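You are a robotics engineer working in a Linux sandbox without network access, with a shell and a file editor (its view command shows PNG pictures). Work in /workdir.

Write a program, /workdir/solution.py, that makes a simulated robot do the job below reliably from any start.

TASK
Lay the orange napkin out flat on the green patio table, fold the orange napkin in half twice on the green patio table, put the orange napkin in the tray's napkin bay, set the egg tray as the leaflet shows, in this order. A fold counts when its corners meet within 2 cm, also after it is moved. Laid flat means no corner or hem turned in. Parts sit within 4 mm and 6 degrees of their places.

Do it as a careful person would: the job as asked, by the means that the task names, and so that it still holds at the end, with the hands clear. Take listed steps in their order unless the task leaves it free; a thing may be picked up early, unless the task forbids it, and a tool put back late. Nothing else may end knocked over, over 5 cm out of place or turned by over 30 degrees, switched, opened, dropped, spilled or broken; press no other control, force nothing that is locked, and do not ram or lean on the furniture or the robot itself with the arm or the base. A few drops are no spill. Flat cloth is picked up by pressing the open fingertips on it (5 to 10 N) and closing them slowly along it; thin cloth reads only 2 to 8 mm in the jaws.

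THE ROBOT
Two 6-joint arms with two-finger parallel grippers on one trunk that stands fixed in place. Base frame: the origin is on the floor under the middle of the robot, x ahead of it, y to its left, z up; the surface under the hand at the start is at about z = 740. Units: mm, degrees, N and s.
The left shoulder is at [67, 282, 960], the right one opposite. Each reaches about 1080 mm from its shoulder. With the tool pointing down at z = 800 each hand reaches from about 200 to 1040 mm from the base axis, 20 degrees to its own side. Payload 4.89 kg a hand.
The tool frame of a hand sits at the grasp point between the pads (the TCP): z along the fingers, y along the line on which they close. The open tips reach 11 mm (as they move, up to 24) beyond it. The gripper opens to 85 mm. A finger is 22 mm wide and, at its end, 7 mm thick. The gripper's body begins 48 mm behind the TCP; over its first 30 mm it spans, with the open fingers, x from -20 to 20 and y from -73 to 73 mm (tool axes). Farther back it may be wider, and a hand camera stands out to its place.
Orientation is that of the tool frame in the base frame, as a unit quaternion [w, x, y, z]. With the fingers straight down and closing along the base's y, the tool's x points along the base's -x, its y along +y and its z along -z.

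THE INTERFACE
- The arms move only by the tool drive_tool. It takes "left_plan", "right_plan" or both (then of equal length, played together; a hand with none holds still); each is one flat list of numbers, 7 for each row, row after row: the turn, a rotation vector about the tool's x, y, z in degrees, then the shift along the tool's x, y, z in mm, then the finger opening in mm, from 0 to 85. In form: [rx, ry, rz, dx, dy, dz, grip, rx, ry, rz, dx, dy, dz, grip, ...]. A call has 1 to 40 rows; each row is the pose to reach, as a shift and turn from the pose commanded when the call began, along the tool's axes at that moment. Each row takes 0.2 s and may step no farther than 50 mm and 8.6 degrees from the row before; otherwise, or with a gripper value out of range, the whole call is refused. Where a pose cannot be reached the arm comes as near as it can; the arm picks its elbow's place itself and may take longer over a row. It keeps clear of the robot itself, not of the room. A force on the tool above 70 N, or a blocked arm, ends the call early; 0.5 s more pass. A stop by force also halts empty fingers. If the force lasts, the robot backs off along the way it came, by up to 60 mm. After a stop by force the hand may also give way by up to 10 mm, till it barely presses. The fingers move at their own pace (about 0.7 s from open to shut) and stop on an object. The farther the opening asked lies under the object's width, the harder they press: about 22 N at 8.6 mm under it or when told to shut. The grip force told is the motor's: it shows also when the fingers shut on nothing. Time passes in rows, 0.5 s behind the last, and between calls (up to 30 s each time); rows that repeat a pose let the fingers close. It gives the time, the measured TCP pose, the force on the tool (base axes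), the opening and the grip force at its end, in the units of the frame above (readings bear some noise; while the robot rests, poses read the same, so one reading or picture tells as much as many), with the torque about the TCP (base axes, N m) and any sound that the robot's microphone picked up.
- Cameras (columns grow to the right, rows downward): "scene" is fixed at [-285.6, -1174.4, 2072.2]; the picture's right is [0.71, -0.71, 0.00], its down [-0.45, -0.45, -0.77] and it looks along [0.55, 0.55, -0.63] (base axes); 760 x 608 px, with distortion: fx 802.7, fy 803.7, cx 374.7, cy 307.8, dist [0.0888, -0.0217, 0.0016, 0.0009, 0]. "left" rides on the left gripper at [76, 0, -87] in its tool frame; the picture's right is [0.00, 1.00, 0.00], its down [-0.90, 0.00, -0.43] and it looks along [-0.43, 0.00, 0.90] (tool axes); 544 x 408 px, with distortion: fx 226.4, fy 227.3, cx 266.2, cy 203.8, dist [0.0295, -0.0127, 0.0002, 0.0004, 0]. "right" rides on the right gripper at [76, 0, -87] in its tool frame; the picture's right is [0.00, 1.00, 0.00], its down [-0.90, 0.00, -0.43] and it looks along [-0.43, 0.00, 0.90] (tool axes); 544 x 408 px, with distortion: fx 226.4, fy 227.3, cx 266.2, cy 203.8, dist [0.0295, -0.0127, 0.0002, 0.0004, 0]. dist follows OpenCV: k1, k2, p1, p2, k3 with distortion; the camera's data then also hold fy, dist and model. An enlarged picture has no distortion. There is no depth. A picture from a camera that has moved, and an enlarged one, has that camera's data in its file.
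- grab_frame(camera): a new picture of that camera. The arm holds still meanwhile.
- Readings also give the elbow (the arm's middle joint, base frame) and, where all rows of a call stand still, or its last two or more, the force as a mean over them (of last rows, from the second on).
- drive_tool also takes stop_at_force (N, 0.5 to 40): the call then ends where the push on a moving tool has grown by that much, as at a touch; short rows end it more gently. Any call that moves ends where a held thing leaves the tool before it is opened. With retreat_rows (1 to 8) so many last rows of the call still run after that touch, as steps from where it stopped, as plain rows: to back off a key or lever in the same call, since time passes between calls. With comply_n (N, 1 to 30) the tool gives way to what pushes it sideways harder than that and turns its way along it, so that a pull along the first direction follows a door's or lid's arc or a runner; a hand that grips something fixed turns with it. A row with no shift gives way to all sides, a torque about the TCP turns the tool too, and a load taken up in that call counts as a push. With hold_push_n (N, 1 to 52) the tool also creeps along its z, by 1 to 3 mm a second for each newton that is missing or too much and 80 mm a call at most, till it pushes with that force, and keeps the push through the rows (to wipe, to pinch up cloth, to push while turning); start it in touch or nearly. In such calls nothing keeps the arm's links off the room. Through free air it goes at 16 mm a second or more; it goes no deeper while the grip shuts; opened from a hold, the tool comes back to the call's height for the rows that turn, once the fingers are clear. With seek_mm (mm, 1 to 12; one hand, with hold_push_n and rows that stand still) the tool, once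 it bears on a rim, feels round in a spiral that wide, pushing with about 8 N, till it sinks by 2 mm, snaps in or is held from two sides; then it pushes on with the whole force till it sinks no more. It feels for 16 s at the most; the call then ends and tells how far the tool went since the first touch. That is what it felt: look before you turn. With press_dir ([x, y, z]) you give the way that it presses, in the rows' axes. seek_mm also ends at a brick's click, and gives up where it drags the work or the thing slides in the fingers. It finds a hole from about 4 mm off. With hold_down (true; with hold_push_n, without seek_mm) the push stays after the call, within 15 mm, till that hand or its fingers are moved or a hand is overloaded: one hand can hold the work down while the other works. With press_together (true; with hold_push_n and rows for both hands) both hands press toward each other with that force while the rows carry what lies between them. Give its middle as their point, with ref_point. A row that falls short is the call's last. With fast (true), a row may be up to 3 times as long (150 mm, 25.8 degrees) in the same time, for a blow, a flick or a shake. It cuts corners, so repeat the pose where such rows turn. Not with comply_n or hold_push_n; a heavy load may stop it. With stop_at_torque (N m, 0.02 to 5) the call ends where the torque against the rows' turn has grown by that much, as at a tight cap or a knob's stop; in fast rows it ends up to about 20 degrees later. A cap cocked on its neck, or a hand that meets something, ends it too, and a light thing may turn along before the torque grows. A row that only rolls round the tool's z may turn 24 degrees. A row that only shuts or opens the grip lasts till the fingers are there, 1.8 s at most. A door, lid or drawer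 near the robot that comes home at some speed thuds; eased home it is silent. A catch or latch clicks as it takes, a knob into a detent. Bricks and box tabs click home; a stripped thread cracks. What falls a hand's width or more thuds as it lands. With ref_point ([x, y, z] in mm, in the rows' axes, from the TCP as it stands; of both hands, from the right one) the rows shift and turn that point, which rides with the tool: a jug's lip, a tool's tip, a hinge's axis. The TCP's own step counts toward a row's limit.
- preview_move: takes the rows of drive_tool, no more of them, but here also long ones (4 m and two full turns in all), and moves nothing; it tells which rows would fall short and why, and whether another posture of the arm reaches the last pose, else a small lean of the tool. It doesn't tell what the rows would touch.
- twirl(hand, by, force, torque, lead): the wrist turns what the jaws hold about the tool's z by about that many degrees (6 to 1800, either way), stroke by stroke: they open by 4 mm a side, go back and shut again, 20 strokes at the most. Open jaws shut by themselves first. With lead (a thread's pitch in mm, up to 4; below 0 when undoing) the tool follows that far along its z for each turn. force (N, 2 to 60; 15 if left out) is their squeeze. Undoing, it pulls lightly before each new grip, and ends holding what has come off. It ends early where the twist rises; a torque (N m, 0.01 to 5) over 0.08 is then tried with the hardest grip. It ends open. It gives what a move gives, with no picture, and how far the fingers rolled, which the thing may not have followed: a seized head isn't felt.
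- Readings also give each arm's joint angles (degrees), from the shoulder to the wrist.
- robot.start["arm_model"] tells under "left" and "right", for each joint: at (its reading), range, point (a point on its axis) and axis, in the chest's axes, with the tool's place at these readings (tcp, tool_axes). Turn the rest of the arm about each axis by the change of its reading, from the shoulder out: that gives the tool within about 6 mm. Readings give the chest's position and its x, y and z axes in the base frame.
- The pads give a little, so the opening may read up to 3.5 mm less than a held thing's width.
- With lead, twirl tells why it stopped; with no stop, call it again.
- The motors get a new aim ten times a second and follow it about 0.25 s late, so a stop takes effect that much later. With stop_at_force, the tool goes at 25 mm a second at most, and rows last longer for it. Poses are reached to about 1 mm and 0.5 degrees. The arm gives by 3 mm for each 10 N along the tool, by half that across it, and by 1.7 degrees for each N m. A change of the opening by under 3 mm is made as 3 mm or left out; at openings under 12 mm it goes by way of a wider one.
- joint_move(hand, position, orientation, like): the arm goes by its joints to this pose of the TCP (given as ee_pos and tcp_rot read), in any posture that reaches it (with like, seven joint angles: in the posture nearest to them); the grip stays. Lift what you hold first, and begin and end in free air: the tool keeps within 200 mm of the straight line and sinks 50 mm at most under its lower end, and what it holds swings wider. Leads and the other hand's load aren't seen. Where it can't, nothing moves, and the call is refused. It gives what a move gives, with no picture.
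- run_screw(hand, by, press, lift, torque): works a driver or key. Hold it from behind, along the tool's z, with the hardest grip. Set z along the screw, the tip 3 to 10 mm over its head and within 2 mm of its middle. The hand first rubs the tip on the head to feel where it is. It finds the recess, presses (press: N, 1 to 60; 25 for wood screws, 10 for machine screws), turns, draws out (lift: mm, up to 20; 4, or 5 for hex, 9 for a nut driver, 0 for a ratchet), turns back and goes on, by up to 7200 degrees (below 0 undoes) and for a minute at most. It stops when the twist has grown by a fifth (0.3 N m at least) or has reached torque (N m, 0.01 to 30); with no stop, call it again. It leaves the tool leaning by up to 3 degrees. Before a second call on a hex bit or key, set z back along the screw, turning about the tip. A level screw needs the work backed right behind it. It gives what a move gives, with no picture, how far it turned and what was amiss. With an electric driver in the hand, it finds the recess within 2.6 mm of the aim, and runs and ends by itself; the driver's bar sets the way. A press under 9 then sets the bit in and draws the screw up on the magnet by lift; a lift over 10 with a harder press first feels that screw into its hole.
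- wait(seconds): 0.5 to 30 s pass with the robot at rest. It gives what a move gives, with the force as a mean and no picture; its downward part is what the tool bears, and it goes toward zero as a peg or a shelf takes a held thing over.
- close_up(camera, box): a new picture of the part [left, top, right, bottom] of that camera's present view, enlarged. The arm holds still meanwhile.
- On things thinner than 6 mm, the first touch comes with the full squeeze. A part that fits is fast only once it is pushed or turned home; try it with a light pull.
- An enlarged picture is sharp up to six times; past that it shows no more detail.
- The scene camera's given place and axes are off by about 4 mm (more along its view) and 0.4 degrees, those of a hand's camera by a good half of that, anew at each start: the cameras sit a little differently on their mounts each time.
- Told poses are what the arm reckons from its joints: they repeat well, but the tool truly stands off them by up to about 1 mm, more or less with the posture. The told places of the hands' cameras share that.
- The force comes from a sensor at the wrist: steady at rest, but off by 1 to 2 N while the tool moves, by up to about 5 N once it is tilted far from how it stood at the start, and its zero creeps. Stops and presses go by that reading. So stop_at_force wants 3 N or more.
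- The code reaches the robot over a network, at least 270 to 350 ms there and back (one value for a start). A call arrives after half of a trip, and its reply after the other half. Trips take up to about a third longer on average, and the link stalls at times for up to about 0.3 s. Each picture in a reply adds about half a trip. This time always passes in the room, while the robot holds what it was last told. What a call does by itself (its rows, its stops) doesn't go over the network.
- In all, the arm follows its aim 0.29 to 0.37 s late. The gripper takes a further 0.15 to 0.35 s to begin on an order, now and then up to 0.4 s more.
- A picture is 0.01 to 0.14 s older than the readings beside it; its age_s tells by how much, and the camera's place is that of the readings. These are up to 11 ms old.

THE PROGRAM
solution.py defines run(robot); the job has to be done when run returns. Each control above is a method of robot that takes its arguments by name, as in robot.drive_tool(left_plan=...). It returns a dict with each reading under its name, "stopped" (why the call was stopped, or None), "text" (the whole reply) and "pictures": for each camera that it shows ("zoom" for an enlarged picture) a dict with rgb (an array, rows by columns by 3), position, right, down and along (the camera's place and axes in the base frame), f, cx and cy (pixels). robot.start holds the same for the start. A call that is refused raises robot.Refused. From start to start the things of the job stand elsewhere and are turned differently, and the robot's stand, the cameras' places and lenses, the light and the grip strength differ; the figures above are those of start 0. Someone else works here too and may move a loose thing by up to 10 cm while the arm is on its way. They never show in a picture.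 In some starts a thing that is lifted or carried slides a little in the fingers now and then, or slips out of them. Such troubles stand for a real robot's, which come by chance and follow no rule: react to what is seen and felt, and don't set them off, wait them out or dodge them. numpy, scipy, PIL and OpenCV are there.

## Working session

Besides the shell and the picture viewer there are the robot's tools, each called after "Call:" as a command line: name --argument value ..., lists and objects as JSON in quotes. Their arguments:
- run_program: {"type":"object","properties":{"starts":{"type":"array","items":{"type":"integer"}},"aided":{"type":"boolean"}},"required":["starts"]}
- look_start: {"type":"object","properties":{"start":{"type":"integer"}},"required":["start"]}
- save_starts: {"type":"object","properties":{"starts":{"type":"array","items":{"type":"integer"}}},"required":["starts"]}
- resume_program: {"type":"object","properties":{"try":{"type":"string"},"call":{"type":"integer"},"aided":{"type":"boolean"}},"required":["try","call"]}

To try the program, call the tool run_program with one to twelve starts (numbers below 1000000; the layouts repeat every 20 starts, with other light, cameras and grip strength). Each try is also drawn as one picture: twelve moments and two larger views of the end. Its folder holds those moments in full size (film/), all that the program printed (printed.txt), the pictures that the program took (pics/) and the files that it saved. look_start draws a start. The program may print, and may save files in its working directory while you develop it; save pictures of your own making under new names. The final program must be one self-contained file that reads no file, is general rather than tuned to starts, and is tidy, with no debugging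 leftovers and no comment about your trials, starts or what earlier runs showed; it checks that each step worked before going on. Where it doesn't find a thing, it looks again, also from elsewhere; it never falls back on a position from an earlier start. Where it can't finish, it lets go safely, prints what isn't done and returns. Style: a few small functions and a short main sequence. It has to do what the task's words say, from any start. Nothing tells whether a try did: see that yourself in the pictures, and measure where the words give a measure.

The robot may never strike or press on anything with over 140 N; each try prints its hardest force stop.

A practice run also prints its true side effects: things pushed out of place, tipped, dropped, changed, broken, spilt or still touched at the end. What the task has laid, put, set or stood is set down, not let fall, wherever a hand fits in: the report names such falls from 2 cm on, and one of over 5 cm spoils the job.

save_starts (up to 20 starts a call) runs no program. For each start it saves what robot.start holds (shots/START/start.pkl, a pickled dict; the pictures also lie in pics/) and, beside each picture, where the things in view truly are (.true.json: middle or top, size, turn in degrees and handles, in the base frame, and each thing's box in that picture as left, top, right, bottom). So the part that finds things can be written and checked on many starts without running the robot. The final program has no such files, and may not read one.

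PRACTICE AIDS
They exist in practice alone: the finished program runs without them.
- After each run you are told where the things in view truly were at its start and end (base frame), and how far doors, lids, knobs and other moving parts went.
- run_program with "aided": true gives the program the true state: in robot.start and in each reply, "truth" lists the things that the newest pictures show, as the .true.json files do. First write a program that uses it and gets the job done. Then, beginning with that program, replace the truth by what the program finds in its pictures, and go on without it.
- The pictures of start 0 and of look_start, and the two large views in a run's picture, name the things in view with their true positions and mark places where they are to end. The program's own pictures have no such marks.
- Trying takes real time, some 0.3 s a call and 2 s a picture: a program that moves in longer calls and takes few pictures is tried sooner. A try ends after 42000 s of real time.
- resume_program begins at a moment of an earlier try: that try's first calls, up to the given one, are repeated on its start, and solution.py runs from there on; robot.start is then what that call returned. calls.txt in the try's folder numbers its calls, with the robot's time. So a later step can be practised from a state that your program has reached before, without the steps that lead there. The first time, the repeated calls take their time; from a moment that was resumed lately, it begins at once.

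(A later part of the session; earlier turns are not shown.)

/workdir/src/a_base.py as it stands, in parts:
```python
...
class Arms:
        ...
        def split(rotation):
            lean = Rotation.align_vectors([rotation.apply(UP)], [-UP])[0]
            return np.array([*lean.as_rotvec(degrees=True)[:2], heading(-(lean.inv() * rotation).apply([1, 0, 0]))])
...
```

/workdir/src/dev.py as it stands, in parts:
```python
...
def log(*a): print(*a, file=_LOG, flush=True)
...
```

```bash
cd /workdir; cat src/d_fold.py src/f_main.py src/dev.py; cat xlib3.py; cat e13.py
```

```text
# ---------------------------------------------------------------- folding the napkin

HALF = NAPKIN / 2
FOLD_TOLERANCE = 14.0
ATTEMPTS = 4
ARC = (0.22, 0.22)


def flap(layers):
    """How far inside an edge the fingertips are when they hold it."""
    return PINCHES[layers][0] - 9


def see_corner(arms, site, hand, sheet, signs):
    """Where a corner of the sheet lies now, or None if the table is bare there."""
    corner = sheet.corners[signs]
    plan = Map(arms.picture(hand, box_points(corner - 55, corner + 55)), corner - 38, corner + 38)
    points = plan.xy[cloth_in(plan, site.tray)] @ sheet.axes.T * signs
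    found = points[points.sum(1) > points.sum(1).max() - 30].max(0) * signs @ sheet.axes if len(points) > 200 else None
    log('   corner', hand, signs, len(points), None if found is None else (rnd(found), rnd(found - corner)))
    return found


class Fold:
    """The bringing of the sheet's edge that faces along an axis onto the opposite one.
    Each hand has its side of that edge, how far from the corner it grips and lands, and a sideways lean."""

    def __init__(self, sheet, axis, layers, plans):
        self.sheet, self.layers, self.normal = sheet, layers, sheet.axes[axis]
        self.starts, self.ends, self.grips, self.targets, self.splay = {}, {}, {}, {}, {}
        for hand, (side, grips, lands, yaw, splay) in plans.items():
            self.starts[hand], self.ends[hand] = ((side, end) if axis else (end, side) for end in (1, -1))
            self.grips[hand] = (*sheet.spot(self.starts[hand], axis, grips), closing_yaw(self.normal, yaw))
            self.targets[hand] = sheet.spot(self.ends[hand], axis, lands)[0] + flap(layers) * self.normal
            self.splay[hand] = splay * sheet.axes[1 - axis]

    def pose(self, hand, degrees, lean=0):
        """A hand's pose so far along the arc, its fingers leaning more and more with the cloth."""
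        point, normal, yaw = self.grips[hand]
        start, end = point - (flap(self.layers) + 6) * normal, self.targets[hand]
        cos, sin = direction(degrees)
        height = 7 + 3 * self.layers * min(1, degrees / 45) + dist(start, end) * (ARC[0] * (1 - abs(cos)) + ARC[1] * sin)
        tip = at((start + end) / 2 + cos * (start - end) / 2, TABLE_Z + height)
        return by_tip(tip, leaning(yaw, self.splay[hand] + lean * np.clip((degrees - 45) / 105, 0, 1) * normal))

    def swing(self, arms, first, last):
        """Go along the arc. Gives whether both hands still hold the cloth."""
        leans = {h: next((lean for lean in (36, 30, 24) if spare_reach(h, *self.pose(h, 180, lean)[:2]) < CRAMPED), 18) for h in HANDS}
        steps = np.linspace(first, last, abs(last - first) // 15 + 1)[1:]
        arms.move(*({h: self.pose(h, degrees, leans[h]) for h in HANDS} for degrees in steps), step=20)
        return all(map(arms.holds, HANDS))

    def turn_over(self, arms, site):
        """Lift the pinched edge and put it back if a layer stays behind; else lay it on the corners where they lie by then."""
        if not self.swing(arms, 0, 45) or any(see_corner(arms, site, h, self.sheet, self.starts[h]) is not None for h in HANDS):
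            self.swing(arms, 15, 0)
            return
        if self.swing(arms, 45, 135):
            for hand, signs in self.ends.items():
                corner = see_corner(arms, site, hand, self.sheet, signs)
                if corner is not None and dist(corner, self.sheet.corners[signs]) < 30:
                    self.targets[hand] += corner - self.sheet.corners[signs]
            self.swing(arms, 135, 180)
        slip_off(arms, HANDS)


def slip_off(arms, hands, opening=22):
    """Raise the upper finger and draw both off the cloth along their length."""
    def path(hand):
        closing, along = arms.rotation(hand).apply([[0, 1, 0], [0, 0, 1]])
        opened = arms.position(hand) + (opening - 14) / 2 * np.sign(closing[2]) * closing
        return [opened] * 2 + [opened - 30 * along + rise * UP for rise in (-5, 35, 85)]
    SNAP(arms)
    paths = {h: path(h) for h in hands}
    arms.move({h: (paths[h][0], None, opening) for h in hands}, rest=2)
    arms.move(*({h: (paths[h][k], None, None) for h in hands} for k in range(1, 5)), step=20)


def first_fold(arms, site, sheet):
    """Bring the far hem onto the near one."""
    fold = Fold(sheet, 0, 1, {h: (SIDE[h], INSET + 2, INSET - 1, -90 * SIDE[h], 0) for h in HANDS})
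    if pinch(arms, fold.grips):
        fold.turn_over(arms, site)


def second_fold(arms, site, sheet):
    """Bring the left end onto the right one. The hand at the near corner leans back to make room for the other."""
    near = RIGHT if sheet.middle[1] > 105 else LEFT
    far = OTHER[near]
    fold = Fold(sheet, 1, 2, {near: (-1, 26, 32, 0, 29), far: (1, 15, 7, 0, 0)})
    arms.go(far, *park_pose(far))
    if pinch(arms, {near: fold.grips[near]}, 2):
        arms.move({near: (arms.position(near) + 7 * UP, None, None)}, {near: fold.pose(near, 3)})
        if pinch(arms, {far: fold.grips[far]}, 2):
            fold.turn_over(arms, site)


def carry_to_bay(arms, site, sheet):
    """Take the folded napkin by the middle of its last crease and draw it over the tray's rim into the bay."""
    point, normal = sheet.middle + sheet.size[1] / 2 * sheet.axes[1], sheet.axes[1]
    if not pinch(arms, {LEFT: (point, normal, closing_yaw(normal, 0))}, 4):
        return
    out = site.tray.axes[1]
    start, end = arms.position(LEFT)[:2], site.tray.bay + (HALF / 2 - flap(4) + 6) * out

    def pose(xy, height, lean, turn=0):
        return {LEFT: by_tip(at(xy, TABLE_Z + height), tool(closing_yaw(out, 0) + turn, lean, heading(-out) + turn))}
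    if CARRY == 0:
        arms.move(pose(start, 30, 0), pose(start - 30 * out, 190, 0), pose(end - 270 * out, 185, 0), pose(end - 240 * out, 148, 5), step=25, rest=3)
        path = ((150, 135, 10), (110, 105, 15), (70, 65, 22), (35, 36, 25), (0, 22, 25))
    else:
        arms.move(pose(start, 30, 5), pose(start + 30 * out, 90, 15, -15), pose((start + end - 220 * out) / 2, 100, 15, -40), pose(end - 250 * out, 100, 15, -20), step=20)
        path = ((170, 100, 15), (110, 90, 15), (70, 65, 22), (35, 36, 25), (0, 22, 25))
    if arms.holds(LEFT):
        arms.move(*(pose(end - back * out, height, lean) for back, height, lean in path), step=18)
        slip_off(arms, [LEFT], 28)


def see_bay(arms, tray):
    """The napkin in the bay as a sheet, or None."""
    arms.bring(LEFT, look_pose(arms, LEFT, at(tray.bay, TRAY_FLOOR_Z), 380))
    outline = napkin_in(Map(arms.picture(LEFT, box_points(tray.bay - 150, tray.bay + 150)), tray.bay - 150, tray.bay + 150, TRAY_FLOOR_Z + 3), tray)
    return None if outline is None else Sheet(outline)


def pat_corners(arms, sheet):
    """Stroke the loose corners of the napkin in the bay outward with shut fingertips."""
    out = unit(-sheet.axes.sum(0))

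    def pose(short, height):
        return {LEFT: by_tip(at(sheet.corners[-1, -1] - short * out, TRAY_FLOOR_Z + height), tool(closing_yaw(out, 0)), 0)}
    arms.move(pose(58, 130), pose(58, 20))
    arms.move(pose(50, 14), pose(32, 10), pose(21, 7), pose(17, 3), step=5, rest=2)
    arms.move(pose(17, 130))


def try_fold(arms, site, fold, sheet, size):
    """Make a fold, again if the sheet was left as it lay. Gives the sheet and whether it is now of that size."""
    for _ in range(4):
        fold(arms, site, sheet)
        let_go(arms, site)
        before, sheet = sheet, Sheet(see_napkin(arms, site))
        if sheet.measures(size, FOLD_TOLERANCE):
            return sheet, True
        if not sheet.measures(before.size, FOLD_TOLERANCE) or dist(sheet.middle, before.middle) > 30:
            break
    return sheet, False


def stow_once(arms, site, hint):
    """Lay the napkin flat, fold it twice and put it into the bay. Gives the sheet as it was last seen, and whether all went well."""
    sheet = flatten(arms, site, hint)
    for fold, size in ((first_fold, (HALF, NAPKIN)), (second_fold, (HALF, HALF))):
        sheet, folded = try_fold(arms, site, fold, sheet, size)
        if not folded:
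            return sheet, False
    carry_to_bay(arms, site, sheet)
    let_go(arms, site)
    stowed = see_bay(arms, site.tray)
    if stowed is None:
        return sheet, False
    pat_corners(arms, stowed)
    return see_bay(arms, site.tray), True


def stow_napkin(arms, site):
    hint = None
    for _ in range(ATTEMPTS):
        sheet, done = stow_once(arms, site, hint)
        if done:
            return
        hint = sheet.corners[-1, -1]
    raise Unfinished("the napkin is not folded and in its bay")


# ---------------------------------------------------------------- the job

def leave(arms, site):
    """Set down whatever is still held and take the hands away."""
    for hand in HANDS:
        if arms.holds(hand) and arms.width(hand) > 10:
            arms.go(hand, at(arms.position(hand), TABLE_Z + 20), step=4, stop_at_force=3)
            withdraw(arms, hand, arms.width(hand) + 15)
    if site:
        let_go(arms, site)
    arms.move({h: park_pose(h) for h in HANDS})


def run(robot):
    arms, site = Arms(robot), None
    try:
        site = Site(arms)
        calibrate_left(arms, site)
        clear_lane(arms, site)
        stow_napkin(arms, site)
        set_tray(arms, site)
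    except (Unfinished, robot.Refused) as trouble:
        print("Not finished:", trouble)
    leave(arms, site)


# ================= DEV
import time as _t, pickle as _pk
_LOG = open('log.txt', 'a')
def log(*a): print(*a, file=_LOG, flush=True)
def truth(rep, name): return [t for t in rep.get('truth', []) if t['name'] == name]
def rnd(v, n=0): return np.round(np.array(v, float), n).tolist() if n else np.round(np.array(v, float)).astype(int).tolist()
class Spy:
    def __init__(s, r):
        s.r = r; s.start = dict(r.start); s.Refused = r.Refused; s.n = 0; s.limit = 1e9; s.t0 = _t.time(); s.last_truth = r.start; s.now = r.start
        if 'left_ee_pos' not in s.start: s.start.update({k: v for k, v in s.wait(seconds=0.5).items() if k != 'pictures'})
        if not all(c in (s.start.get('pictures') or {}) for c in ('left', 'right', 'scene')):
            pics = {}; tr = []
            for c in ('left', 'right', 'scene'):
                rep = s.grab_frame(camera=c); pics[c] = rep['pictures'][c]; tr += rep.get('truth') or []
            s.start['pictures'] = pics; s.start['truth'] = tr
    def __getattr__(s, name):
        def call(**kw):
            if _t.time() - s.t0 > s.limit: s.limit = 1e9; raise Unfinished('dev time limit')
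            rep = getattr(s.r, name)(**kw); s.n += 1
            import sys
            f = sys._getframe(1); names = []
            while f and len(names) < 2:
                if f.f_code.co_name not in ('play', 'move', 'go', 'picture', 'wrap', '<lambda>'): names.append(f.f_code.co_name)
                f = f.f_back
            if 'time' in rep:
                s.now = rep
                hs = [h for h in HANDS if h + '_plan' in kw] or HANDS
                log(f"#{s.n} {names[0]} t={rep['time']} r={_t.time()-s.t0:.0f}", *[f"{h[0].upper()}{rnd(rep[h+'_ee_pos'],1)} F{rnd(rep[h+'_contact_force'],1)} w{rep[h+'_width']} g{rep[h+'_grasp_force']}" for h in hs], ('STOP ' + rep['stopped'][:100].replace('the force on the tool changed by as much as was asked','touch').split('; the comm')[0].split('; the c')[0]) if rep['stopped'] else '',
                    *([str(rnd(truth(rep, 'orange napkin')[0]['own_corners']))] if truth(rep, 'orange napkin') and names[0] not in ('bring', 'release', 'withdraw', 'pick', 'carry', 'lower', 'seat', 'see_lean') else []), *([f"M{rnd(rep[h+'_moment'],2)}" for h in hs] if names[0] == 'pinch' else []),
                    *[l[:200] for l in rep['text'].split('\n') if not any(l.startswith(k) for k in ('time', 'left_', 'right_', 'chest', 'left joints', 'right joints', 'stopped'))])
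            else:
                nap = truth(rep, 'orange napkin'); s.last_truth = rep
                log(f"#{s.n} {names[0]} {name}", *([rnd(nap[0]['own_corners']), nap[0]['lies_open'], nap[0]['top_z']] if nap else []))
                for k, p in rep['pictures'].items():
                    near = [(t['name'], rnd(t['centre']), t.get('tilt'), t.get('yaw')) for t in rep.get('truth') or [] if 'tilt' in t and dist(t['centre'], p['position']) < 60]
                    if near and p['position'][2] < 1050: log('   TRUE', *near)
                    d = {a: b for a, b in p.items() if a != 'rgb'}; d['truth'] = rep.get('truth'); d['who'] = names; d['green'] = table_colour(s.start['pictures'][kw['camera']]['rgb']) if 'green' not in s.start and kw['camera'] in (s.start.get('pictures') or {}) else None; d['cam'] = kw.get('camera'); d['tcp'] = {h: (s.now[h + '_ee_pos'], s.now[h + '_tcp_rot']) for h in HANDS}
                    d['png'] = cv2.imencode('.png', np.ascontiguousarray(p['rgb'][..., ::-1]))[1].tobytes()
                    _pk.dump(d, open(f'v{s.n:03d}.pkl', 'wb'))
            return rep
        return call
def true_T(rep):
    for name, key, off in (('green patio table', 'top', (0, 0)), ('egg tray', 'centre', (-142, 338)), ("tray's napkin bay", 'top', (-81, 338))):
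        if truth(rep, name): return np.array([*(np.array(truth(rep, name)[0][key][:2]) - off), 740.0])
class XSite:
    def __init__(s,T): s.front,s.lane=T[0]-355,T[1]+10; s.spread=np.array([.88*s.front+246,s.lane]); s.tray=Tray(np.array(T)+[-142,338],0,(0,0)); s.things=[]
def SNAP(arms): pass
def begin(robot,T,err=None):
    robot=Spy(robot); arms=Arms(robot); site=XSite(T)
    for h,e in (err or {}).items(): arms.mount_error[h]=tool(90).inv().apply(at(np.array(e)/2,0))
    return robot,arms,site
def corners(arms):
    return np.array(truth(arms.robot.now,'orange napkin')[0]['own_corners'],float)
def spread(arms,tag=''):
    c=corners(arms); d=c[:,None]-c[None]
    print(tag,str(rnd(c)).replace(' ',''),'xy',round(np.linalg.norm(d[...,:2],axis=2).max()),'3d',round(np.linalg.norm(d,axis=2).max()),'top',truth(arms.robot.now,'orange napkin')[0]['top_z'])
def ridge(arms,hand,xy,yaw,opening=30,push=7):
    def pose(w,z): return by_tip(at(xy,TABLE_Z+z),tool(yaw),w,w)
    arms.move({hand:pose(opening,130)},{hand:pose(opening,36)}); arms.go(hand,*pose(opening,-6),step=4,stop_at_force=3.5)
    fl=arms.position(hand)[2]-pose(opening,0)[0][2]
    arms.play({hand:[pose(w,fl) for w in [opening]*3+[*np.linspace(opening,0,9)[1:],0]]},hold_push_n=push)
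    arms.move({hand:(arms.position(hand)+.5*UP,None,None)},rest=2)
def side_shot(arms,hand,point,yaw,lean=45,d=170,half=45):
    rotation=tool(yaw,lean-25,yaw); m=arms.mount[hand]
    arms.bring(hand,(point-rotation.apply(m['position']+d*unit(m['along']-.25*m['down'])),rotation,OPEN))
    return arms.picture(hand,box_points(point[:2]-half,point[:2]+half,point[2]))
def hang_fold(arms,site,sheet):
    ax,ay=sheet.axes; near=RIGHT if sheet.middle[1]>105 else LEFT; far=OTHER[near]
    pn=(sheet.corners[-1,-1]+sheet.corners[-1,1])/2; pf=(sheet.corners[1,-1]+sheet.corners[1,1])/2
    yaw=closing_yaw(ax,90); arms.go(far,*park_pose(far))
    pinch(arms,{near:(pn,-ax,yaw)},2)
    tn=pn+32*ax; tf=pf-17*ax
    def N(dy,z,lean=0): return by_tip(at(tn+dy*ay,TABLE_Z+z),leaning(yaw,45*ax-lean*ay))
    def F(dy,z,lean=0): return by_tip(at(tf+dy*ay,TABLE_Z+z),leaning(closing_yaw(ay,0),-lean*ay))
    arms.move({near:(arms.position(near)+7*UP,None,None)},{near:N(0,12)})
    ridge(arms,far,tf,closing_yaw(ay,0))
    P=lambda *a:{near:N(*a),far:F(*a)}
    arms.move(P(0,30),P(0,185),step=15,rest=2); arms.robot.grab_frame(camera='scene')
    arms.move(P(-130,185),step=20,rest=3)
    arms.move(P(-95,150),P(-40,110,8),P(20,62,20),P(65,28,30),P(85,14,30),step=15)
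    arms.robot.grab_frame(camera='scene')
    arms.move({h:(None,None,24) for h in HANDS},rest=2)
    arms.move(*({h:(arms.position(h)-d*arms.rotation(h).apply(UP)+z*UP,None,None) for h in HANDS} for d,z in((30,0),(60,50))),step=20)
def carry2(arms,site,point,normal,lead,back,yaw0,hang,deeper=0):
    """grip, turn so that `normal` becomes heading `lead`, lay into the bay; back = napkin middle from the grip point, in (normal, across) axes"""
    yaw=closing_yaw(normal,yaw0); h0=heading(normal); out=direction(lead); turn=wrapped(lead-h0)
    pinch(arms,{LEFT:(point,normal,yaw)},4,deeper); spread(arms,'pinched w%s'%arms.width(LEFT))
    start=arms.position(LEFT)[:2]; end=site.tray.bay-back[0]*out-back[1]*across(out)-(flap(4)+deeper-4)*out
    def pose(xy,z,lean,f=1): return {LEFT:by_tip(at(xy,TABLE_Z+z),tool(yaw+f*turn,lean,h0+f*turn+180))}
    far=end-(hang+110)*out
    arms.move(pose(start,30,5,0),pose(start+15*normal,hang*.6,15,0),pose(start+15*normal,hang+25,15,.1),pose(far,hang+25,15),step=20,rest=3); spread(arms,'hanging')
    arms.move(*(pose(end-b*out,z,l) for b,z,l in((hang+70,hang-10,15),(hang*.75,hang*.62,15),(70,65,22),(35,36,25),(0,22,25))),step=18); spread(arms,'laid')
    slip_off(arms,[LEFT],28)
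def after(arms,site):
    let_go(arms,site); see_bay(arms,site.tray); spread(arms,'BAY')
SIG={(661.4, 318.4, 1016.4): 0, (642.9, 143.5, 979.0): 1, (655.6, 328.9, 1056.8): 2, (672.7, 306.1, 1072.4): 3, (613.9, 310.4, 990.2): 4, (543.1, 138.9, 1015.9): 5, (552.1, 95.3, 1077.9): 6, (627.2, 311.7, 995.7): 7, (541.4, 351.0, 1037.6): 8, (686.5, 239.6, 998.1): 9, (615.8, 383.3, 997.6): 10, (530.6, 181.1, 1079.8): 11, (676.9, 254.5, 1052.2): 12, (554.4, 79.7, 1001.2): 13, (550.3, 231.7, 1052.6): 14, (576.0, 162.8, 1059.8): 15, (561.5, 323.3, 1031.6): 16, (645.3, 361.6, 1061.3): 17, (696.1, 243.6, 979.9): 18, (671.6, 174.3, 1019.0): 19}
FOLD_TOLERANCE=26.
def SNAP(arms):
    arms.robot.grab_frame(camera='scene')
def run(robot):
    global CARRY,ARC
    s=SIG[min(SIG,key=lambda k:np.linalg.norm(np.array(k)-robot.start['left_ee_pos']))]
    i=[0,2,10,12,13,16,18,19,1,7,6,9].index(s)
    robot=Spy(robot); arms=Arms(robot); T=true_T(robot.start)
    site=Site(arms); calibrate_left(arms,site); clear_lane(arms,site); hint=None
    robot.limit=6000
    try:
        for c in range(9):
            CARRY=(i+c)%2; ARC=((0.22,0.22),(0.36,0.11))[(i//2+c)%2]; PINCHES[2]=((34,1.4,14),(39,1.4,14),(34,1.4,8))[(i//4+c)%3]
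            log('CYCLE',c,CARRY,ARC,PINCHES[2])
            sheet,done=stow_once(arms,site,hint); hint=sheet.corners[-1,-1]; print(done,end=' ')
            if _t.time()-robot.t0>4500: break
    except Unfinished as e: log('UNFINISHED',e); print(e)
    leave(arms,site)
```

```bash
cd /workdir; cat src/e_parts.py; cat vw.py; cat sheets.py; cat x3_4.py; ls runs
```

```text
# ---------------------------------------------------------------- the parts

class Kind:
    """A round part: its profile, the height at which it is gripped, how far the tips go past that, and how it lies."""

    def __init__(self, colour, profile, grip, past, width, lying):
        self.colour, self.grip, self.past, self.width, self.lying = colour, grip, past, width, lying
        self.height = profile[-1][0]
        self.points = np.array([at(radius * direction(turn), z - grip) for z, radius in profile for turn in range(0, 360, 9)])

    def tilted(self, lean):
        """Its surface points, from the gripping point, when its top leans by a level vector in degrees."""
        return Rotation.from_rotvec(at(across(lean), 0), degrees=True).apply(self.points)

    def rise(self, tilt):
        """How high its gripping point is when it rests so tilted."""
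        return -self.tilted((tilt, 0))[:, 2].min()

    def body(self, xy, floor, tilt=0.0, toward=0.0):
        return self.tilted(tilt * direction(toward)) + at(xy, floor + self.rise(tilt))


EGG = [(28 * (1 - c), 21.2 * s * (1 + 0.15 * c) * (1 + 0.065 * c * c)) for c, s in map(direction, range(0, 181, 10))]
POT = [(0, 15), (35, 15), (46, 12), (52, 7), (54, 2)]
KINDS = {
    "cup": Kind("blue", [(0, 19), (37, 23), (44, 23)], 39, 10, 46, 84),
    "egg": Kind("pale", EGG, 24, 6, 43, 103),
    "honey": Kind("ochre", [(0, 22), (44, 22)], 32, 12, 44, 90),
    "lid": Kind("ochre", [(0, 17), (7, 23), (11, 23), (32, 7)], 26, 7, 15, None),
    "salt": Kind("pale", POT, 32, 12, 30, 90),
    "pepper": Kind("dark", [(z, 0.9 * radius) for z, radius in POT], 32, 12, 30, 90),
}
YAWS = range(-90, 91, 15)
HOLES = {"left": (-72, 69, 20), "right": (-72, -69, 20), "middle": (-78, 0, 23), "front left": (-134, 40, 16), "front right": (-134, -40, 16)}
LEAFLET = [  # part, hole, height of its foot over the tray's floor, yaw of the hand
    ("cup", "left", 0, 0), ("cup", "right", 0, 0), ("egg", "left", 34, 0), ("egg", "right", 34, 0),
    ("honey", "middle", 0, 90), ("lid", "middle", 37, 90), ("salt", "front left", 0, 0), ("pepper", "front right", 0, 0),
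]


def identify(view, thing):
    """Find a thing again in a close view and tell its kind and pose. Gives whether it showed well and in the middle."""
    (z, _, test), floor = COLOURS[thing.colour], thing.floor
    plan = Map(view, thing.xy - 70, thing.xy + 70, z, 0.7)
    outlines = plan.blobs(morph(morph(test(plan), cv2.MORPH_OPEN, 7), cv2.MORPH_CLOSE, 7), 170)
    thing.kind = None
    if not outlines:
        return False
    outline = min(outlines, key=lambda o: dist(o.mean(0), thing.xy) - area(o) ** 0.5 / 2)
    blob, (middle, _, _, turn) = plan.filled(outline), box_of(outline)
    thing.xy, off = middle, dist(middle, thing.xy)
    if off > 16:
        return False

    def shadow(points):
        flat = view["position"][:2] + (points - view["position"])[:, :2] * ((z - view["position"][2]) / (points[:, 2] - view["position"][2]))[:, None]
        return cv2.convexHull(flat.astype(np.float32))[:, 0].astype(float)
    guesses, hollow = [], np.percentile(plan.light[blob], 15) < -0.75
    for name, kind in KINDS.items():
        poses = [(0, 0)] + [(kind.lying, turn + 90 * k) for k in range(4 if kind.lying else 0)]
        for tilt, toward in poses if kind.colour == thing.colour and not (hollow and name == "lid") else ():
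            xy = 2 * middle - box_of(shadow(kind.body(middle, floor, tilt, toward)))[0]
            mask = plan.filled(shadow(kind.body(xy, floor, tilt, toward)))
            guesses.append(((mask & blob).sum() / (mask | blob).sum() + 0.05 * (tilt == 0), name, tilt, (*xy, floor, toward)))
    best = 0.75
    for overlap, name, tilt, start in sorted(guesses, reverse=True)[:3]:
        values, share = fit(view, lambda v: KINDS[name].body(v[:2], v[2], tilt, v[3]), start, (4, 2, 1.2))
        score = overlap + share - abs(values[2] - floor) / 100
        log('   guess', name, tilt, rnd(values, 1), round(overlap, 2), round(share, 2), round(score, 2))
        if score > best:
            best, thing.kind, thing.tilt, thing.xy, thing.toward = score, name, tilt, values[:2], values[3]
    return thing.kind is not None


def best_grasp(site, hand, thing, xy, yaws=YAWS):
    """The yaw and forward lean of the hand that reach a point and leave the fingers most room."""
    def merit(grasp):
        yaw, lean = grasp
        room = min(site.room(xy + out * direction(yaw + 90), thing) for out in (-48, -34, 34, 48))
        return min(room, 30) - abs(yaw) / 30 - lean / 2 + 5 * min(0, spare_reach(hand, at(xy, 830), tool(yaw, lean, yaw)) - 15)
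    return max(itertools.product(yaws, (0, 14, 26)), key=merit)


def look_yaw(site, hand, xy, wanted):
    """A yaw near the wanted one at which a hand that looks down at a point is in reach and short of the leaflet."""
    def cost(yaw):
        tcp = at(xy + 76 * direction(yaw), LOOK_Z)
        return abs(yaw - wanted) / 15 + max(0, tcp[0] - site.front - 435) + max(0, 15 - spare_reach(hand, tcp))
    return min(range(-135, 136, 15), key=cost)


def examine(arms, site, hand, thing, yaw=None):
    """Look at a thing from above, following it if it isn't quite there. Gives its place if it is a part."""
    for _ in range(3):
        before, thing.floor = thing.xy, INSERT_Z - 6 if site.tray.covers(thing.xy) else TABLE_Z
        view = look_down(arms, hand, before, look_yaw(site, hand, before, best_grasp(site, hand, thing, before)[0]) if yaw is None else yaw)
        if identify(view, thing):
            return thing.xy
        if dist(before, thing.xy) < 8:
            break
    return None


def hand_for(xy):
    return LEFT if xy[1] > -200 and spare_reach(LEFT, at(xy, 830)) > 80 else RIGHT


def find_part(arms, site, name):
    """A loose part of this kind, just measured by the hand that is to take it."""
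    for looker, shift in ((None, None), (RIGHT, (0, 0)), (LEFT, (0, 0)), (RIGHT, (70, -150)), (LEFT, (70, 150)), (RIGHT, (-60, 130))):
        if looker:
            site.survey(arms, looker, shift)
        loose = [t for t in site.things if t.colour == KINDS[name].colour and not t.placed and t.kind in (name, None)]
        for thing in sorted(loose, key=lambda t: (t.kind is None, t.likeness.get(name, 0) < 0, -t.xy[1])):
            hand = hand_for(thing.xy)
            if examine(arms, site, hand, thing) is None:
                site.things.remove(thing)
                break
            if thing.kind == name:
                return hand, thing
    raise Unfinished(f"the {name} is not to be seen")


def hold_pose(kind, point, yaw, lean=0.0, back=0.0, grip=None):
    rotation = tool(yaw, lean, yaw)
    return by_tip(point + (kind.past - back) * rotation.apply(UP), rotation, grip, kind.width)


def withdraw(arms, hand, opening):
    """Open the fingers, draw them back along their length and rise."""
    arms.go(hand, grip=opening)
    clear = arms.position(hand) - 45 * arms.rotation(hand).apply(UP)
    arms.move({hand: (clear, None, None)}, {hand: (at(clear, LOOK_Z), None, None)}, step=30)


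def gripped(arms, hand, kind):
    return abs(arms.width(hand) - kind.width + 1.5) < 4.5


def pick(arms, hand, thing, yaw, lean=0.0):
    kind = KINDS[thing.kind]
    point, opening = at(thing.xy, thing.floor + kind.rise(thing.tilt)), kind.width + 18
    above = hold_pose(kind, point, yaw, lean, 45, opening)
    arms.move({hand: (at(above[0], max(above[0][2], LOOK_Z - 15)), above[1], opening)}, {hand: above}, step=30)
    blocked = arms.move(*({hand: hold_pose(kind, point, yaw, lean, back)} for back in (40, 0)), step=5, stop_at_force=5)
    if not blocked:
        arms.go(hand, grip=max(kind.width - 10, 0))
    if blocked or not gripped(arms, hand, kind):
        withdraw(arms, hand, opening)
        return False
    return True


def carry(arms, site, hand, thing, point, yaw, lean=0.0):
    """Take the held part over whatever is in the way to just above a point. Gives whether it is still held."""
    kind, start = KINDS[thing.kind], arms.position(hand)
    end, rotation, _ = hold_pose(kind, point + 18 * UP, yaw, lean)
    z = max(site.highest(start, end, thing) + kind.grip + 30, end[2], start[2] + 20)
    arms.move({hand: (at(start, z), None, None)}, {hand: (at(end, z), rotation, None)}, {hand: (end, None, None)}, step=28)
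    return gripped(arms, hand, kind)


def lower(arms, hand, kind, point, yaw, lean=0.0, beyond=1.0):
    """Lower the held part till it touches or is there. Gives how far above the point it stopped."""
    end, rotation, _ = hold_pose(kind, point, yaw, lean)
    arms.move(*({hand: (at(end, z), rotation, None)} for z in (arms.position(hand)[2] - 1, end[2] - beyond)), step=1.7, stop_at_force=3)
    return arms.position(hand)[2] - end[2]


def put_down(arms, site, hand, thing, spot, tilt, yaw, lean):
    """Set the held part on a spot of the table."""
    kind = KINDS[thing.kind]
    point = at(spot, TABLE_Z + kind.rise(tilt))
    if carry(arms, site, hand, thing, point, yaw, lean):
        lower(arms, hand, kind, point, yaw, lean, 1 if thing.floor == TABLE_Z else 8)
        thing.xy = spot
    withdraw(arms, hand, kind.width + 16)


def shift_part(arms, site, hand, thing, spot):
    """Move a part to a spot of the table. One that lies is laid with its top to the left."""
    yaw, lean = best_grasp(site, hand, thing, thing.xy, [(thing.toward + 90) % 180 - 90] if thing.tilt else YAWS)
    if thing.tilt:
        end_yaw = wrapped(90 + yaw - thing.toward)
    else:
        end_yaw = yaw if lean else best_grasp(site, hand, thing, spot)[0]
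    if pick(arms, hand, thing, yaw, lean):
        put_down(arms, site, hand, thing, spot, thing.tilt, end_yaw, lean)


def stand_up(arms, site, thing):
    """Stand up a part that lies with its top to the left."""
    if pick(arms, LEFT, thing, wrapped(thing.toward + 180), 31):
        put_down(arms, site, LEFT, thing, thing.xy, 0, 90, 31 - thing.tilt)


def clear_lane(arms, site):
    """Move the parts that stand in the napkin's way to the right end of the table."""
    def aside(xy):
        return site.lane - 570 < xy[1] < site.lane - 315 and spare_reach(RIGHT, at(xy, 830)) > 30
    strangers, calibrated = [], False
    for _ in range(14):
        site.survey(arms, RIGHT)
        close = [t for t in site.things if -290 < t.xy[1] - site.lane < 200 and all(dist(t.xy, xy) > 25 for xy in strangers)]
        if not calibrated and site.things:
            mark = min(site.things, key=lambda t: dist(t.xy, arm_base(RIGHT)) + 500 * (t.colour != "blue"))
            calibrated = calibrate(arms, RIGHT, lambda yaw: examine(arms, site, RIGHT, mark, yaw))
        if not close:
            return
        for thing in sorted(close, key=lambda t: t.xy[1]):
            noted = thing.xy
            if examine(arms, site, RIGHT, thing) is None:
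                strangers.append(noted)
                break
            shift_part(arms, site, RIGHT, thing, site.free_spot(thing, thing.xy, 62, aside))
    raise Unfinished("there is no room for the napkin")


def handy_spot(site, thing):
    """A roomy spot in the middle of the table, which both hands reach."""
    def between(xy):
        return hand_for(xy) == LEFT and spare_reach(RIGHT, at(xy, 830)) > 30
    return site.free_spot(thing, np.array([site.front + 130, site.lane - 50]), 110 if thing.tilt else 80, between)


def fetch(arms, site, name):
    """Find a part and make it ready for the left hand: in its reach and, unless it is an egg, upright."""
    for _ in range(8):
        hand, thing = find_part(arms, site, name)
        awkward = thing.tilt and (abs(wrapped(thing.toward - 90)) > 30 or site.room(thing.xy, thing) < 90)
        if hand == RIGHT or awkward or site.tray.covers(thing.xy):
            shift_part(arms, site, hand, thing, handy_spot(site, thing))
        elif thing.tilt and name != "egg":
            stand_up(arms, site, thing)
        else:
            return thing
    raise Unfinished(f"the {name} could not be picked up")


def see_hole(arms, site, hole, yaw):
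    """The exact place of an empty hole, by the edges of its mouth and of its floor, or None."""
    *offset, radius = HOLES[hole]
    xy, score = site.tray.spot(offset), 0
    view = look_down(arms, LEFT, xy, yaw)
    for z in (INSERT_Z, TRAY_FLOOR_Z):
        plan = Map(view, xy - 40, xy + 40, z, 0.2)
        image = np.dstack([plan.red, plan.blue, 0.4 * plan.light])
        for turn in range(0, 360, 5):
            inner, outer = (np.round(140 + r * direction(turn) / 0.2).astype(int) for r in (radius - 0.5, radius + 0.5))
            step = image[inner[0]:, inner[1]:][:121, :121] - image[outer[0]:, outer[1]:][:121, :121]
            score = score + np.minimum(np.linalg.norm(step, axis=2), 0.15)
    found = plan.xy[140:261, 140:261].reshape(-1, 2)[cv2.GaussianBlur(score, (0, 0), 1).argmax()]
    log('   hole', hole, rnd(found, 1), rnd(found - site.tray.middle, 1), round(score.max() / np.median(score), 1))
    if score.max() < 2.6 * np.median(score):
        return None
    site.tray = Tray(found, heading(site.tray.axes[0]), offset)
    return found


def calibrate_left(arms, site):
    for _ in range(3):
        if calibrate(arms, LEFT, lambda yaw: see_hole(arms, site, "middle", yaw)):
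            return
        site.tray = find_tray(arms)[0]
    raise Unfinished("the tray's holes are not to be seen")


def see_placed(arms, name, xy, foot, yaw):
    """The exact place of a part that should stand upright at this place and height, or None."""
    view = look_down(arms, LEFT, xy, yaw)
    values, share = fit(view, lambda v: KINDS[name].body(v[:2], v[2]), (*xy, foot), (4, 2, 1.2))
    log('   placed', name, rnd(values, 1), rnd(values - [*xy, foot], 1), share)
    return values[:2] if share > 0.35 and dist(values, xy) < 3.5 and -22 < values[2] - foot < 9 else None


def see_lean(arms, egg):
    """Measure from two sides how an egg leans in its cup. Gives whether it is there."""
    kind, mount = KINDS["egg"], arms.mount[LEFT]
    point, lean = at(egg.xy, egg.floor + kind.grip), egg.tilt * direction(egg.toward)
    for yaw in (90, 0):
        rotation, side = tool(yaw, 20, yaw), direction(yaw + 90)
        arms.go(LEFT, point - rotation.apply(mount["position"] + 210 * mount["along"]), rotation, OPEN)
        view = arms.picture(LEFT, box_points(egg.xy - 55, egg.xy + 55, point[2]))
        values, share = fit(view, lambda v: kind.tilted(lean + v[3] * side) + v[:3], (*point, 0), (5, 3, 1.5, 1.2))
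        log('   lean', yaw, rnd(values - [*point, 0], 1), share)
        if share < 0.45 or dist(values, point) > 12:
            return False
        lean = lean + values[3] * side
    egg.tilt, egg.toward = np.linalg.norm(lean), heading(lean)
    return True


def straighten(arms, egg):
    """Turn an egg in its cup, grip by grip, till it stands straight. Gives whether it does."""
    kind = KINDS["egg"]
    for _ in range(6):
        if not see_lean(arms, egg):
            return False
        if egg.tilt < 3.5:
            return True
        yaw = (egg.toward + 90) % 180 - 90
        half = min(egg.tilt / 2, 26) * round(direction(yaw) @ direction(egg.toward))
        if pick(arms, LEFT, egg, yaw, -half):
            point = at(egg.xy, egg.floor + kind.grip)
            arms.move(*({LEFT: hold_pose(kind, point + 10 * UP, yaw, lean)} for lean in (-half, half)), step=10)
            lower(arms, LEFT, kind, point, yaw, half, 2)
            withdraw(arms, LEFT, kind.width + 12)
            egg.tilt -= 2 * abs(half)
    return False


def seat(arms, kind, point, yaw, lean):
    """Lower the held part home; where it meets a rim, lift it and try a little aside. Gives whether it went in."""
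    for shift in [(0, 0)] + [1.3 * direction(turn) for turn in (0, 180, 120, 300, 240, 60)]:
        arms.go(LEFT, *hold_pose(kind, point + at(shift, 16), yaw, lean))
        short = lower(arms, LEFT, kind, point + at(shift, 0), yaw, lean)
        log('   lower', round(short, 1), rnd(arms.position(LEFT)[:2] - point[:2], 1))
        if short < 5:
            return True
    return False


def set_part(arms, site, name, hole, rise, yaw, under):
    """Set one part into its hole, or onto the part that is in that hole. Gives the part."""
    kind, foot = KINDS[name], TRAY_FLOOR_Z + rise
    for _ in range(6):
        thing = fetch(arms, site, name)
        xy = see_placed(arms, under.kind, site.tray.spot(HOLES[hole][:2]), TRAY_FLOOR_Z, yaw) if under else see_hole(arms, site, hole, yaw)
        if xy is None:
            site.tray = find_tray(arms)[0]
            continue
        grasp, lean = ((thing.toward, -38), 26) if thing.tilt else (best_grasp(site, LEFT, thing, thing.xy)[:1], 0)
        point = at(xy, foot + kind.grip)
        if not pick(arms, LEFT, thing, *grasp):
            continue
        if not (carry(arms, site, LEFT, thing, point, yaw, lean) and seat(arms, kind, point, yaw, lean)):
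            put_down(arms, site, LEFT, thing, handy_spot(site, thing), thing.tilt, grasp[0], -38 if thing.tilt else 0)
            continue
        withdraw(arms, LEFT, kind.width + 12)
        thing.xy, thing.floor, thing.tilt, thing.toward = xy, foot, max(thing.tilt - 64, 0), yaw
        if straighten(arms, thing) if name == "egg" else see_placed(arms, name, xy, foot, yaw) is not None:
            thing.placed, thing.top = True, foot + kind.height
            return thing
    raise Unfinished(f"the {name} is not in its place")


def set_tray(arms, site):
    site.survey(arms, RIGHT)
    holes = {}
    for name, hole, rise, yaw in LEAFLET:
        holes[hole] = set_part(arms, site, name, hole, rise, yaw, holes.get(hole))
import pickle,glob,sys
exec(open('/workdir/src/a_base.py').read())
def loadv(f):
    d=pickle.load(open(f,'rb')); d['rgb']=cv2.imdecode(np.frombuffer(d['png'],np.uint8),1)[...,::-1].copy()
    for k in ('position','right','down','along'): d[k]=np.array(d[k],float)
    return d
import json
def trueT(start):
    return np.array([x for x in json.load(open(f'/workdir/shots/{start%20}/pics/000_scene.true.json'))['things'] if 'table' in x['name']][0]['top'])
def save(name,tiles,cols):
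    h=max(t.shape[0] for t in tiles); w=max(t.shape[1] for t in tiles); W=np.zeros((h*((len(tiles)+cols-1)//cols),w*cols,3),np.uint8)
    for i,t in enumerate(tiles):
        t=np.clip(t,0,255).astype(np.uint8); t=t if t.ndim==3 else np.dstack([t]*3); W[i//cols*h:i//cols*h+t.shape[0],i%cols*w:i%cols*w+t.shape[1]]=t
    cv2.imwrite(name,W[...,::-1])
def green_of(start,hand):
    return table_colour(cv2.imread(f'/workdir/shots/{start%20}/pics/000_{hand}.png')[...,::-1])
def src(*names):
    for n in names: exec(open(f'/workdir/src/{n}.py').read(),globals())
def log(*a): pass
def rnd(v,n=0): return np.round(np.array(v,float),n).tolist()
#!/usr/bin/env python
"""sheets.py out cols  run:call ... : top-down maps of napkin views with true corners"""
exec(open('/workdir/vw.py').read()); src('b_site','c_cloth')
tiles=[]
for a in sys.argv[3:]:
    run,n=a.split(':'); d=loadv(f'/workdir/runs/{run}/v{int(n):03d}.pkl')
    nap=[t for t in d['truth'] if t['name']=='orange napkin'][0]; c=np.array(nap['own_corners']); m=np.array(nap['centre'][:2]) if 'centre' in nap else c[:,:2].mean(0)
    half=int(__import__('os').environ.get('H',0)) or (130 if nap['lies_open']<0.4 else 190); cell=half/190
    xy=np.stack(np.meshgrid(m[0]+half-cell*np.arange(380),m[1]+half-cell*np.arange(380),indexing='ij'),-1)
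    px=project(d,np.dstack([xy,np.full((380,380),745.)])).astype(np.float32)
    im=cv2.remap(d['rgb'],px,None,cv2.INTER_CUBIC)
    for i,p in enumerate(c):
        q=d['position']+(p-d['position'])*(745-d['position'][2])/(p[2]-d['position'][2])
        u=(int((m[1]+half-q[1])/cell),int((m[0]+half-q[0])/cell)); cv2.circle(im,u,3,(0,0,255),-1); cv2.putText(im,str(i),(u[0]+3,u[1]-3),0,.4,(0,0,255),1)
    cv2.putText(im,a.replace('_start','/'),(3,14),0,.5,(255,255,255),1); tiles.append(im)
save(sys.argv[1],tiles,int(sys.argv[2]))
CARRY=1
def run(robot):
    robot,arms,site=begin(robot,(830,120),{LEFT:(-1.6,-1.4),RIGHT:(2.6,-1.1)})
    s=Sheet(see_napkin(arms,site)); ax,ay=s.axes; v=4
    if v==3: carry_to_bay(arms,site,s)
    if v==1: n=unit(ax+ay); carry2(arms,site,s.corners[1,1]-5*n,n,45,(-107,0),-45,200,4)
    if v==2: n=-unit(ax+ay); carry2(arms,site,s.corners[-1,-1]-4*n,n,135,(-107,0),135,200,4)
    if v==4: carry2(arms,site,s.corners[-1,-1]+55*ay,-ax,90,(-79,-24),90,150)
    after(arms,site)
002_start0
003_start0
004_start2
004_start3
004_start5
004_start7
005_start0
005_start13
005_start6
006_start0
006_start10
006_start11
006_start13
006_start19
006_start6
007_start0
007_start10
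007_start11
007_start13
007_start19
007_start6
008_start19
009_start10
010_start19
011_start19
012_start19
013_start19
014_start19
015_start19
016_start0
016_start1
016_start10
016_start11
016_start12
016_start13
016_start16
016_start18
016_start19
016_start2
016_start6
016_start7
017_start1
017_start11
017_start14
017_start15
017_start17
017_start3
017_start4
017_start5
017_start6
017_start7
017_start8
017_start9
018_start0
018_start1
018_start10
018_start12
018_start13
018_start16
018_start18
018_start19
018_start2
018_start6
018_start7
018_start9
019_start10
020_start10
021_start10
022_start10
023_start10
024_start10
```

```bash
cd /workdir; cat cy.py | head -50; ./cy.py runs/018_start* | cut -c1-200 | head -70
```

```text
#!/usr/bin/env python
"""per cycle: results after each fold / carry"""
import sys,re,ast,numpy as np,itertools
for run in sys.argv[1:]:
    print('==',run); steps=[]; L=open(f'/workdir/runs/{run}/log.txt').read().split('\n')
    for i,l in enumerate(L):
        if l.startswith('CYCLE'): print(' ',l)
        m=re.match(r'#(\d+) (\S+)',l)
        if not m: continue
        if ' t=' in l and (not steps or steps[-1]!=m[2]): steps.append(m[2])
        if 'STOP' in l and 'touch' not in l: print('    STOP',m[1],m[2],l.split('STOP')[1][:70])
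        k=re.search(r'(\[\[.*\]\]) (\S+) (\S+)',l)
        if k and m[2] in('see_napkin','see_bay'):
            c=np.array(ast.literal_eval(k[1]),float)
            d=sorted(np.linalg.norm(a-b) for a,b in itertools.combinations(c,2))
            kind='pat' if 'pat_corners' in steps else 'carry' if 'carry_to_bay' in steps else 'fold2' if 'second_fold' in steps else 'fold1' if 'swing' in steps else None
            sh=L[i+1].split('turn')[0].replace('   sheet','') if L[i+1].startswith('   sheet') else ''
            if kind: print('   ',m[1],kind,'' if 'slip_off' in steps or kind=='pat' else 'ABORT',k[1].replace(' ',''),k[3],'=>',[round(x) for x in d[:2]] if kind=='fold1' else round(d[-1]),sh.replace(', ',','))
            steps=[]
== runs/018_start0Traceback (most recent call last):
  File "/workdir/./cy.py", line 5, in <module>
    print('==',run); steps=[]; L=open(f'/workdir/runs/{run}/log.txt').read().split('\n')
                                 ~~~~^^^^^^^^^^^^^^^^^^^^^^^^^^^^^^^^
FileNotFoundError: [Errno 2] No such file or directory: '/workdir/runs/runs/018_start0/log.txt'
```

```bash
cd /workdir; cat > dec2.py <<'E'
#!/usr/bin/env python
"""corner offsets relative to the lowest layer, per view"""
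import sys,re,ast,numpy as np,itertools
for run in sys.argv[1:]:
    steps=[]; L=open(f'/workdir/runs/{run}/log.txt').read().split('\n'); out=[]
    for i,l in enumerate(L):
        m=re.match(r'#(\d+) (\S+)',l)
        if not m: continue
        if ' t=' in l and (not steps or steps[-1]!=m[2]): steps.append(m[2])
        k=re.search(r'(\[\[.*\]\]) (\S+) (\S+)',l)
        if k and m[2] in('see_napkin','see_bay'):
            c=np.array(ast.literal_eval(k[1]),int)
            kind='pat' if 'pat_corners' in steps else 'carry' if 'carry_to_bay' in steps else 'fold2' if 'second_fold' in steps else 'fold1' if 'swing' in steps else None
            if not kind and float(k[2])>.9: flat=c
            if kind and ('slip_off' in steps or kind=='pat'):
                o=sorted(range(4),key=lambda j:flat[j,0]); n=sorted(o[:2],key=lambda j:flat[j,1]); f=sorted(o[2:],key=lambda j:flat[j,1])
                L1,L2,L3,L4=c[n[0]],c[f[0]],c[f[1]],c[n[1]]
                s=lambda v:','.join(map(str,v))
                if kind=='fold1': out.append(f'\n {m[1]} F1 R({s(L2-L1)}) L({s(L3-L4)})')
                else: out.append(f' {m[1]} {kind} L2({s(L2-L1)}) L3({s(L3-L1)}) L4({s(L4-L1)})')
            steps=[]
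    print('==',run,*out)
E
chmod +x dec2.py; ./dec2.py $(cd runs; ls -d 018_*)
```

```text
== 018_start0 
 144 F1 R(-10,-1,-6) L(1,1,4)  170 fold2 L2(-9,-3,-7) L3(2,-6,11) L4(5,10,6)  183 carry L2(-11,-1,-5) L3(22,-2,9) L4(16,14,3)  188 pat L2(-13,0,-5) L3(24,0,11) L4(18,16,5) 
 330 F1 R(-3,4,7) L(5,-1,14)  356 fold2 L2(-3,1,6) L3(2,0,16) L4(0,27,22)  369 carry L2(-3,7,5) L3(-1,13,14) L4(-5,38,17)  374 pat L2(-2,6,4) L3(-1,7,9) L4(-7,29,14)
== 018_start1 
 191 F1 R(-6,19,10) L(0,-2,12)  217 fold2 L2(-5,18,10) L3(6,-3,7) L4(9,12,16)  230 carry L2(-9,28,5) L3(-6,13,7) L4(7,36,19)  235 pat L2(-15,25,3) L3(-8,9,0) L4(-16,18,8) 
 408 F1 R(17,0,0) L(9,-10,6)
== 018_start10 
 144 F1 R(3,1,1) L(3,-10,1)  170 fold2 L2(1,-1,0) L3(2,11,19) L4(1,13,20)  183 carry L2(108,-95,-6) L3(97,-86,14) L4(6,13,10)  188 pat L2(101,-100,-6) L3(88,-97,5) L4(-3,9,11) 
 291 F1 R(24,9,18) L(9,-3,8)  317 fold2 L2(15,3,16) L3(12,6,24) L4(5,29,22)  330 carry L2(14,12,18) L3(11,14,21) L4(0,41,19)  335 pat L2(7,7,15) L3(7,11,14) L4(-2,29,17)
== 018_start12 
 293 F1 R(-2,21,10) L(3,3,12)  319 fold2 L2(-2,22,9) L3(9,-2,2) L4(12,21,26)  332 carry L2(-5,26,8) L3(14,-3,0) L4(5,36,24)  337 pat L2(-5,26,6) L3(11,-12,0) L4(3,30,16)
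== 018_start13 
 105 F1 R(-4,3,-1) L(23,0,10)  131 fold2 L2(-6,1,0) L3(12,-9,7) L4(-5,9,21)  144 carry L2(-27,7,2) L3(-15,8,5) L4(-37,39,16)  149 pat L2(-27,3,0) L3(-60,-1,8) L4(-71,24,24)
== 018_start16 
 161 F1 R(3,5,1) L(7,-5,7)  187 fold2 L2(-2,2,0) L3(9,4,9) L4(97,137,10)  200 carry L2(3,5,0) L3(18,12,6) L4(88,153,28)  205 pat L2(4,6,0) L3(15,8,6) L4(85,153,22)
== 018_start18 
 110 F1 R(3,-5,0) L(3,-13,1)  155 fold2 L2(2,-4,0) L3(23,-2,12) L4(12,10,25)  168 carry L2(76,-86,-8) L3(95,-72,8) L4(-15,32,19)  173 pat L2(73,-92,-8) L3(94,-76,4) L4(-15,30,19) 
 231 F1 R(3,-10,-1) L(-1,-11,2)  257 fold2 L2(3,-7,0) L3(0,16,20) L4(1,19,19)  270 carry L2(-1,-3,1) L3(-1,17,17) L4(-19,41,15)  275 pat L2(-1,-3,1) L3(-8,9,17) L4(-26,34,11)
== 018_start19 
 120 F1 R(-11,3,12) L(2,-2,1)  146 fold2 L2(-16,2,10) L3(-6,6,18) L4(-14,25,19)  159 carry L2(-17,1,10) L3(-8,-3,9) L4(-24,29,16)  164 pat L2(-19,1,7) L3(-19,-9,7) L4(-30,21,9) 
 344 F1 R(5,1,-2) L(0,5,11)  370 fold2 L2(-2,7,0) L3(2,4,15) L4(46,52,13)  383 carry L2(54,-79,-10) L3(97,-90,-10) L4(40,19,34)  388 pat L2(57,-81,-8) L3(93,-98,-10) L4(24,29,35)
== 018_start2 
 123 F1 R(36,0,15) L(24,-1,5)  149 fold2 L2(46,0,5) L3(29,-19,6) L4(158,94,2)  162 carry L2(50,0,7) L3(44,-15,6) L4(154,118,7)  167 pat L2(50,-1,5) L3(45,-15,2) L4(154,117,7) 
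 272 F1 R(62,5,16) L(25,0,3)  298 fold2 L2(68,6,2) L3(42,-4,14) L4(149,141,6)  311 carry L2(78,6,3) L3(35,-10,9) L4(148,151,3)  316 pat L2(78,5,3) L3(36,-12,8) L4(145,138,-1)
== 018_start6 
 119 F1 R(7,4,3) L(5,-6,1)  145 fold2 L2(0,5,1) L3(9,-3,21) L4(7,8,23)  158 carry L2(72,-75,-6) L3(88,-73,0) L4(-12,23,13)  163 pat L2(81,-83,-6) L3(89,-88,4) L4(-17,20,11)
== 018_start7 
 158 F1 R(1,5,3) L(10,-2,14)  184 fold2 L2(-6,3,0) L3(20,1,28) L4(12,11,28)  197 carry L2(-3,1,0) L3(12,3,10) L4(-3,29,11)  202 pat L2(-2,1,0) L3(1,-1,3) L4(-6,31,5) 
 412 F1 R(21,22,7) L(-5,-3,0)  438 fold2 L2(23,23,0) L3(4,14,11) L4(141,137,4)
== 018_start9
```

```bash
cd /workdir; tail -3 runs/021_start10/calls.txt | cut -c1-150; tail -4 runs/021_start10/log.txt | cut -c1-250; cat runs/021_start10/printed.txt | head -8 | cut -c1-200; cat x2.py; cat vv.py
```

```text
215 536.4 s drive_tool
216 539.3 s drive_tool
217 539.7 s close_up
#19 release t=536.4 r=259 L[429.6, 481.1, 1060.0] F[0.3, 0.0, 0.4] w85.2 g0.1 
#20 bring t=539.3 r=263 L[810.9, 456.5, 1024.7] F[0.9, -0.4, -0.4] w85.2 g0.0 R[430.6, -480.3, 1060.1] F[0.5, 0.3, -0.2] w85.2 g0.0 
#21 see_bay close_up [[667, 384, 747], [669, 386, 747], [665, 406, 764], [668, 391, 763]] 0.26 766.0
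   sheet [161, 158] area 0.238 gap 9 blunt 9 turn -4 [[663, 385], [676, 542], [824, 376], [829, 532]]
BAY [[667,384,747],[669,386,747],[665,406,764],[668,391,763]] xy 22 3d 28 top 766.0
def run(robot):
    robot,arms,site=begin(robot,(830,120),{LEFT:(-1.6,-1.4),RIGHT:(2.6,-1.1)})
    sheet=Sheet(see_napkin(arms,site)); second_fold(arms,site,sheet); let_go(arms,site); sheet=Sheet(see_napkin(arms,site)); spread(arms,'F')
    c=sheet.corners[-1,-1]; ax,ay=sheet.axes
    def shot(): side_shot(arms,RIGHT,at(c+15*ay+5*ax,748),0,55,150,40)
    def P(dx,dy,z): return {RIGHT:by_tip(at(c+dx*ax+dy*ay,TABLE_Z+z),tool(heading(ax)),0)}
    shot()
    arms.move(P(14,55,80),P(14,55,16)); arms.move(P(14,50,9),P(14,30,7),P(14,14,6),step=5); arms.move(P(14,14,60),rest=3); spread(arms,'hover')
    shot()
    for f,t in ((8,0),(25,0),(25,15)):
        arms.move(P(14,18,80),P(14,18,14)); arms.move(P(14,18,-3),step=4,stop_at_force=3)
        arms.play({RIGHT:[(arms.position(RIGHT),arms.rotation(RIGHT),0)]*8},hold_push_n=f,hold_down=True)
        if t: arms.reading=robot.wait(seconds=t)
        arms.move(P(14,18,60),rest=3); spread(arms,f'press {f} {t}')
    shot(); spread(arms,'later')
#!/usr/bin/env python
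"""vv.py out cols width run:call ... : raw views with true napkin corners"""
exec(open('/workdir/vw.py').read())
tiles=[]; W=int(sys.argv[3])
for a in sys.argv[4:]:
    run,n=a.split(':'); d=loadv(f'/workdir/runs/{run}/v{int(n):03d}.pkl'); im=d['rgb'].copy(); s=W/im.shape[1]; im=cv2.resize(im,None,fx=s,fy=s,interpolation=cv2.INTER_AREA)
    for t in d['truth'] or []:
        if t['name']=='orange napkin':
            for i,p in enumerate(project(d,np.array(t['own_corners']))*s): cv2.circle(im,tuple(int(v) for v in p),3,(0,0,255),-1); cv2.putText(im,str(i),(int(p[0])+3,int(p[1])-3),0,.4,(0,0,255),1)
    cv2.putText(im,a.replace('_start','/'),(3,14),0,.5,(255,255,255),1); tiles.append(im)
H=max(t.shape[0] for t in tiles); tiles=[np.pad(t,((0,H-t.shape[0]),(0,0),(0,0))) for t in tiles]
save(sys.argv[1],tiles,int(sys.argv[2]))
```

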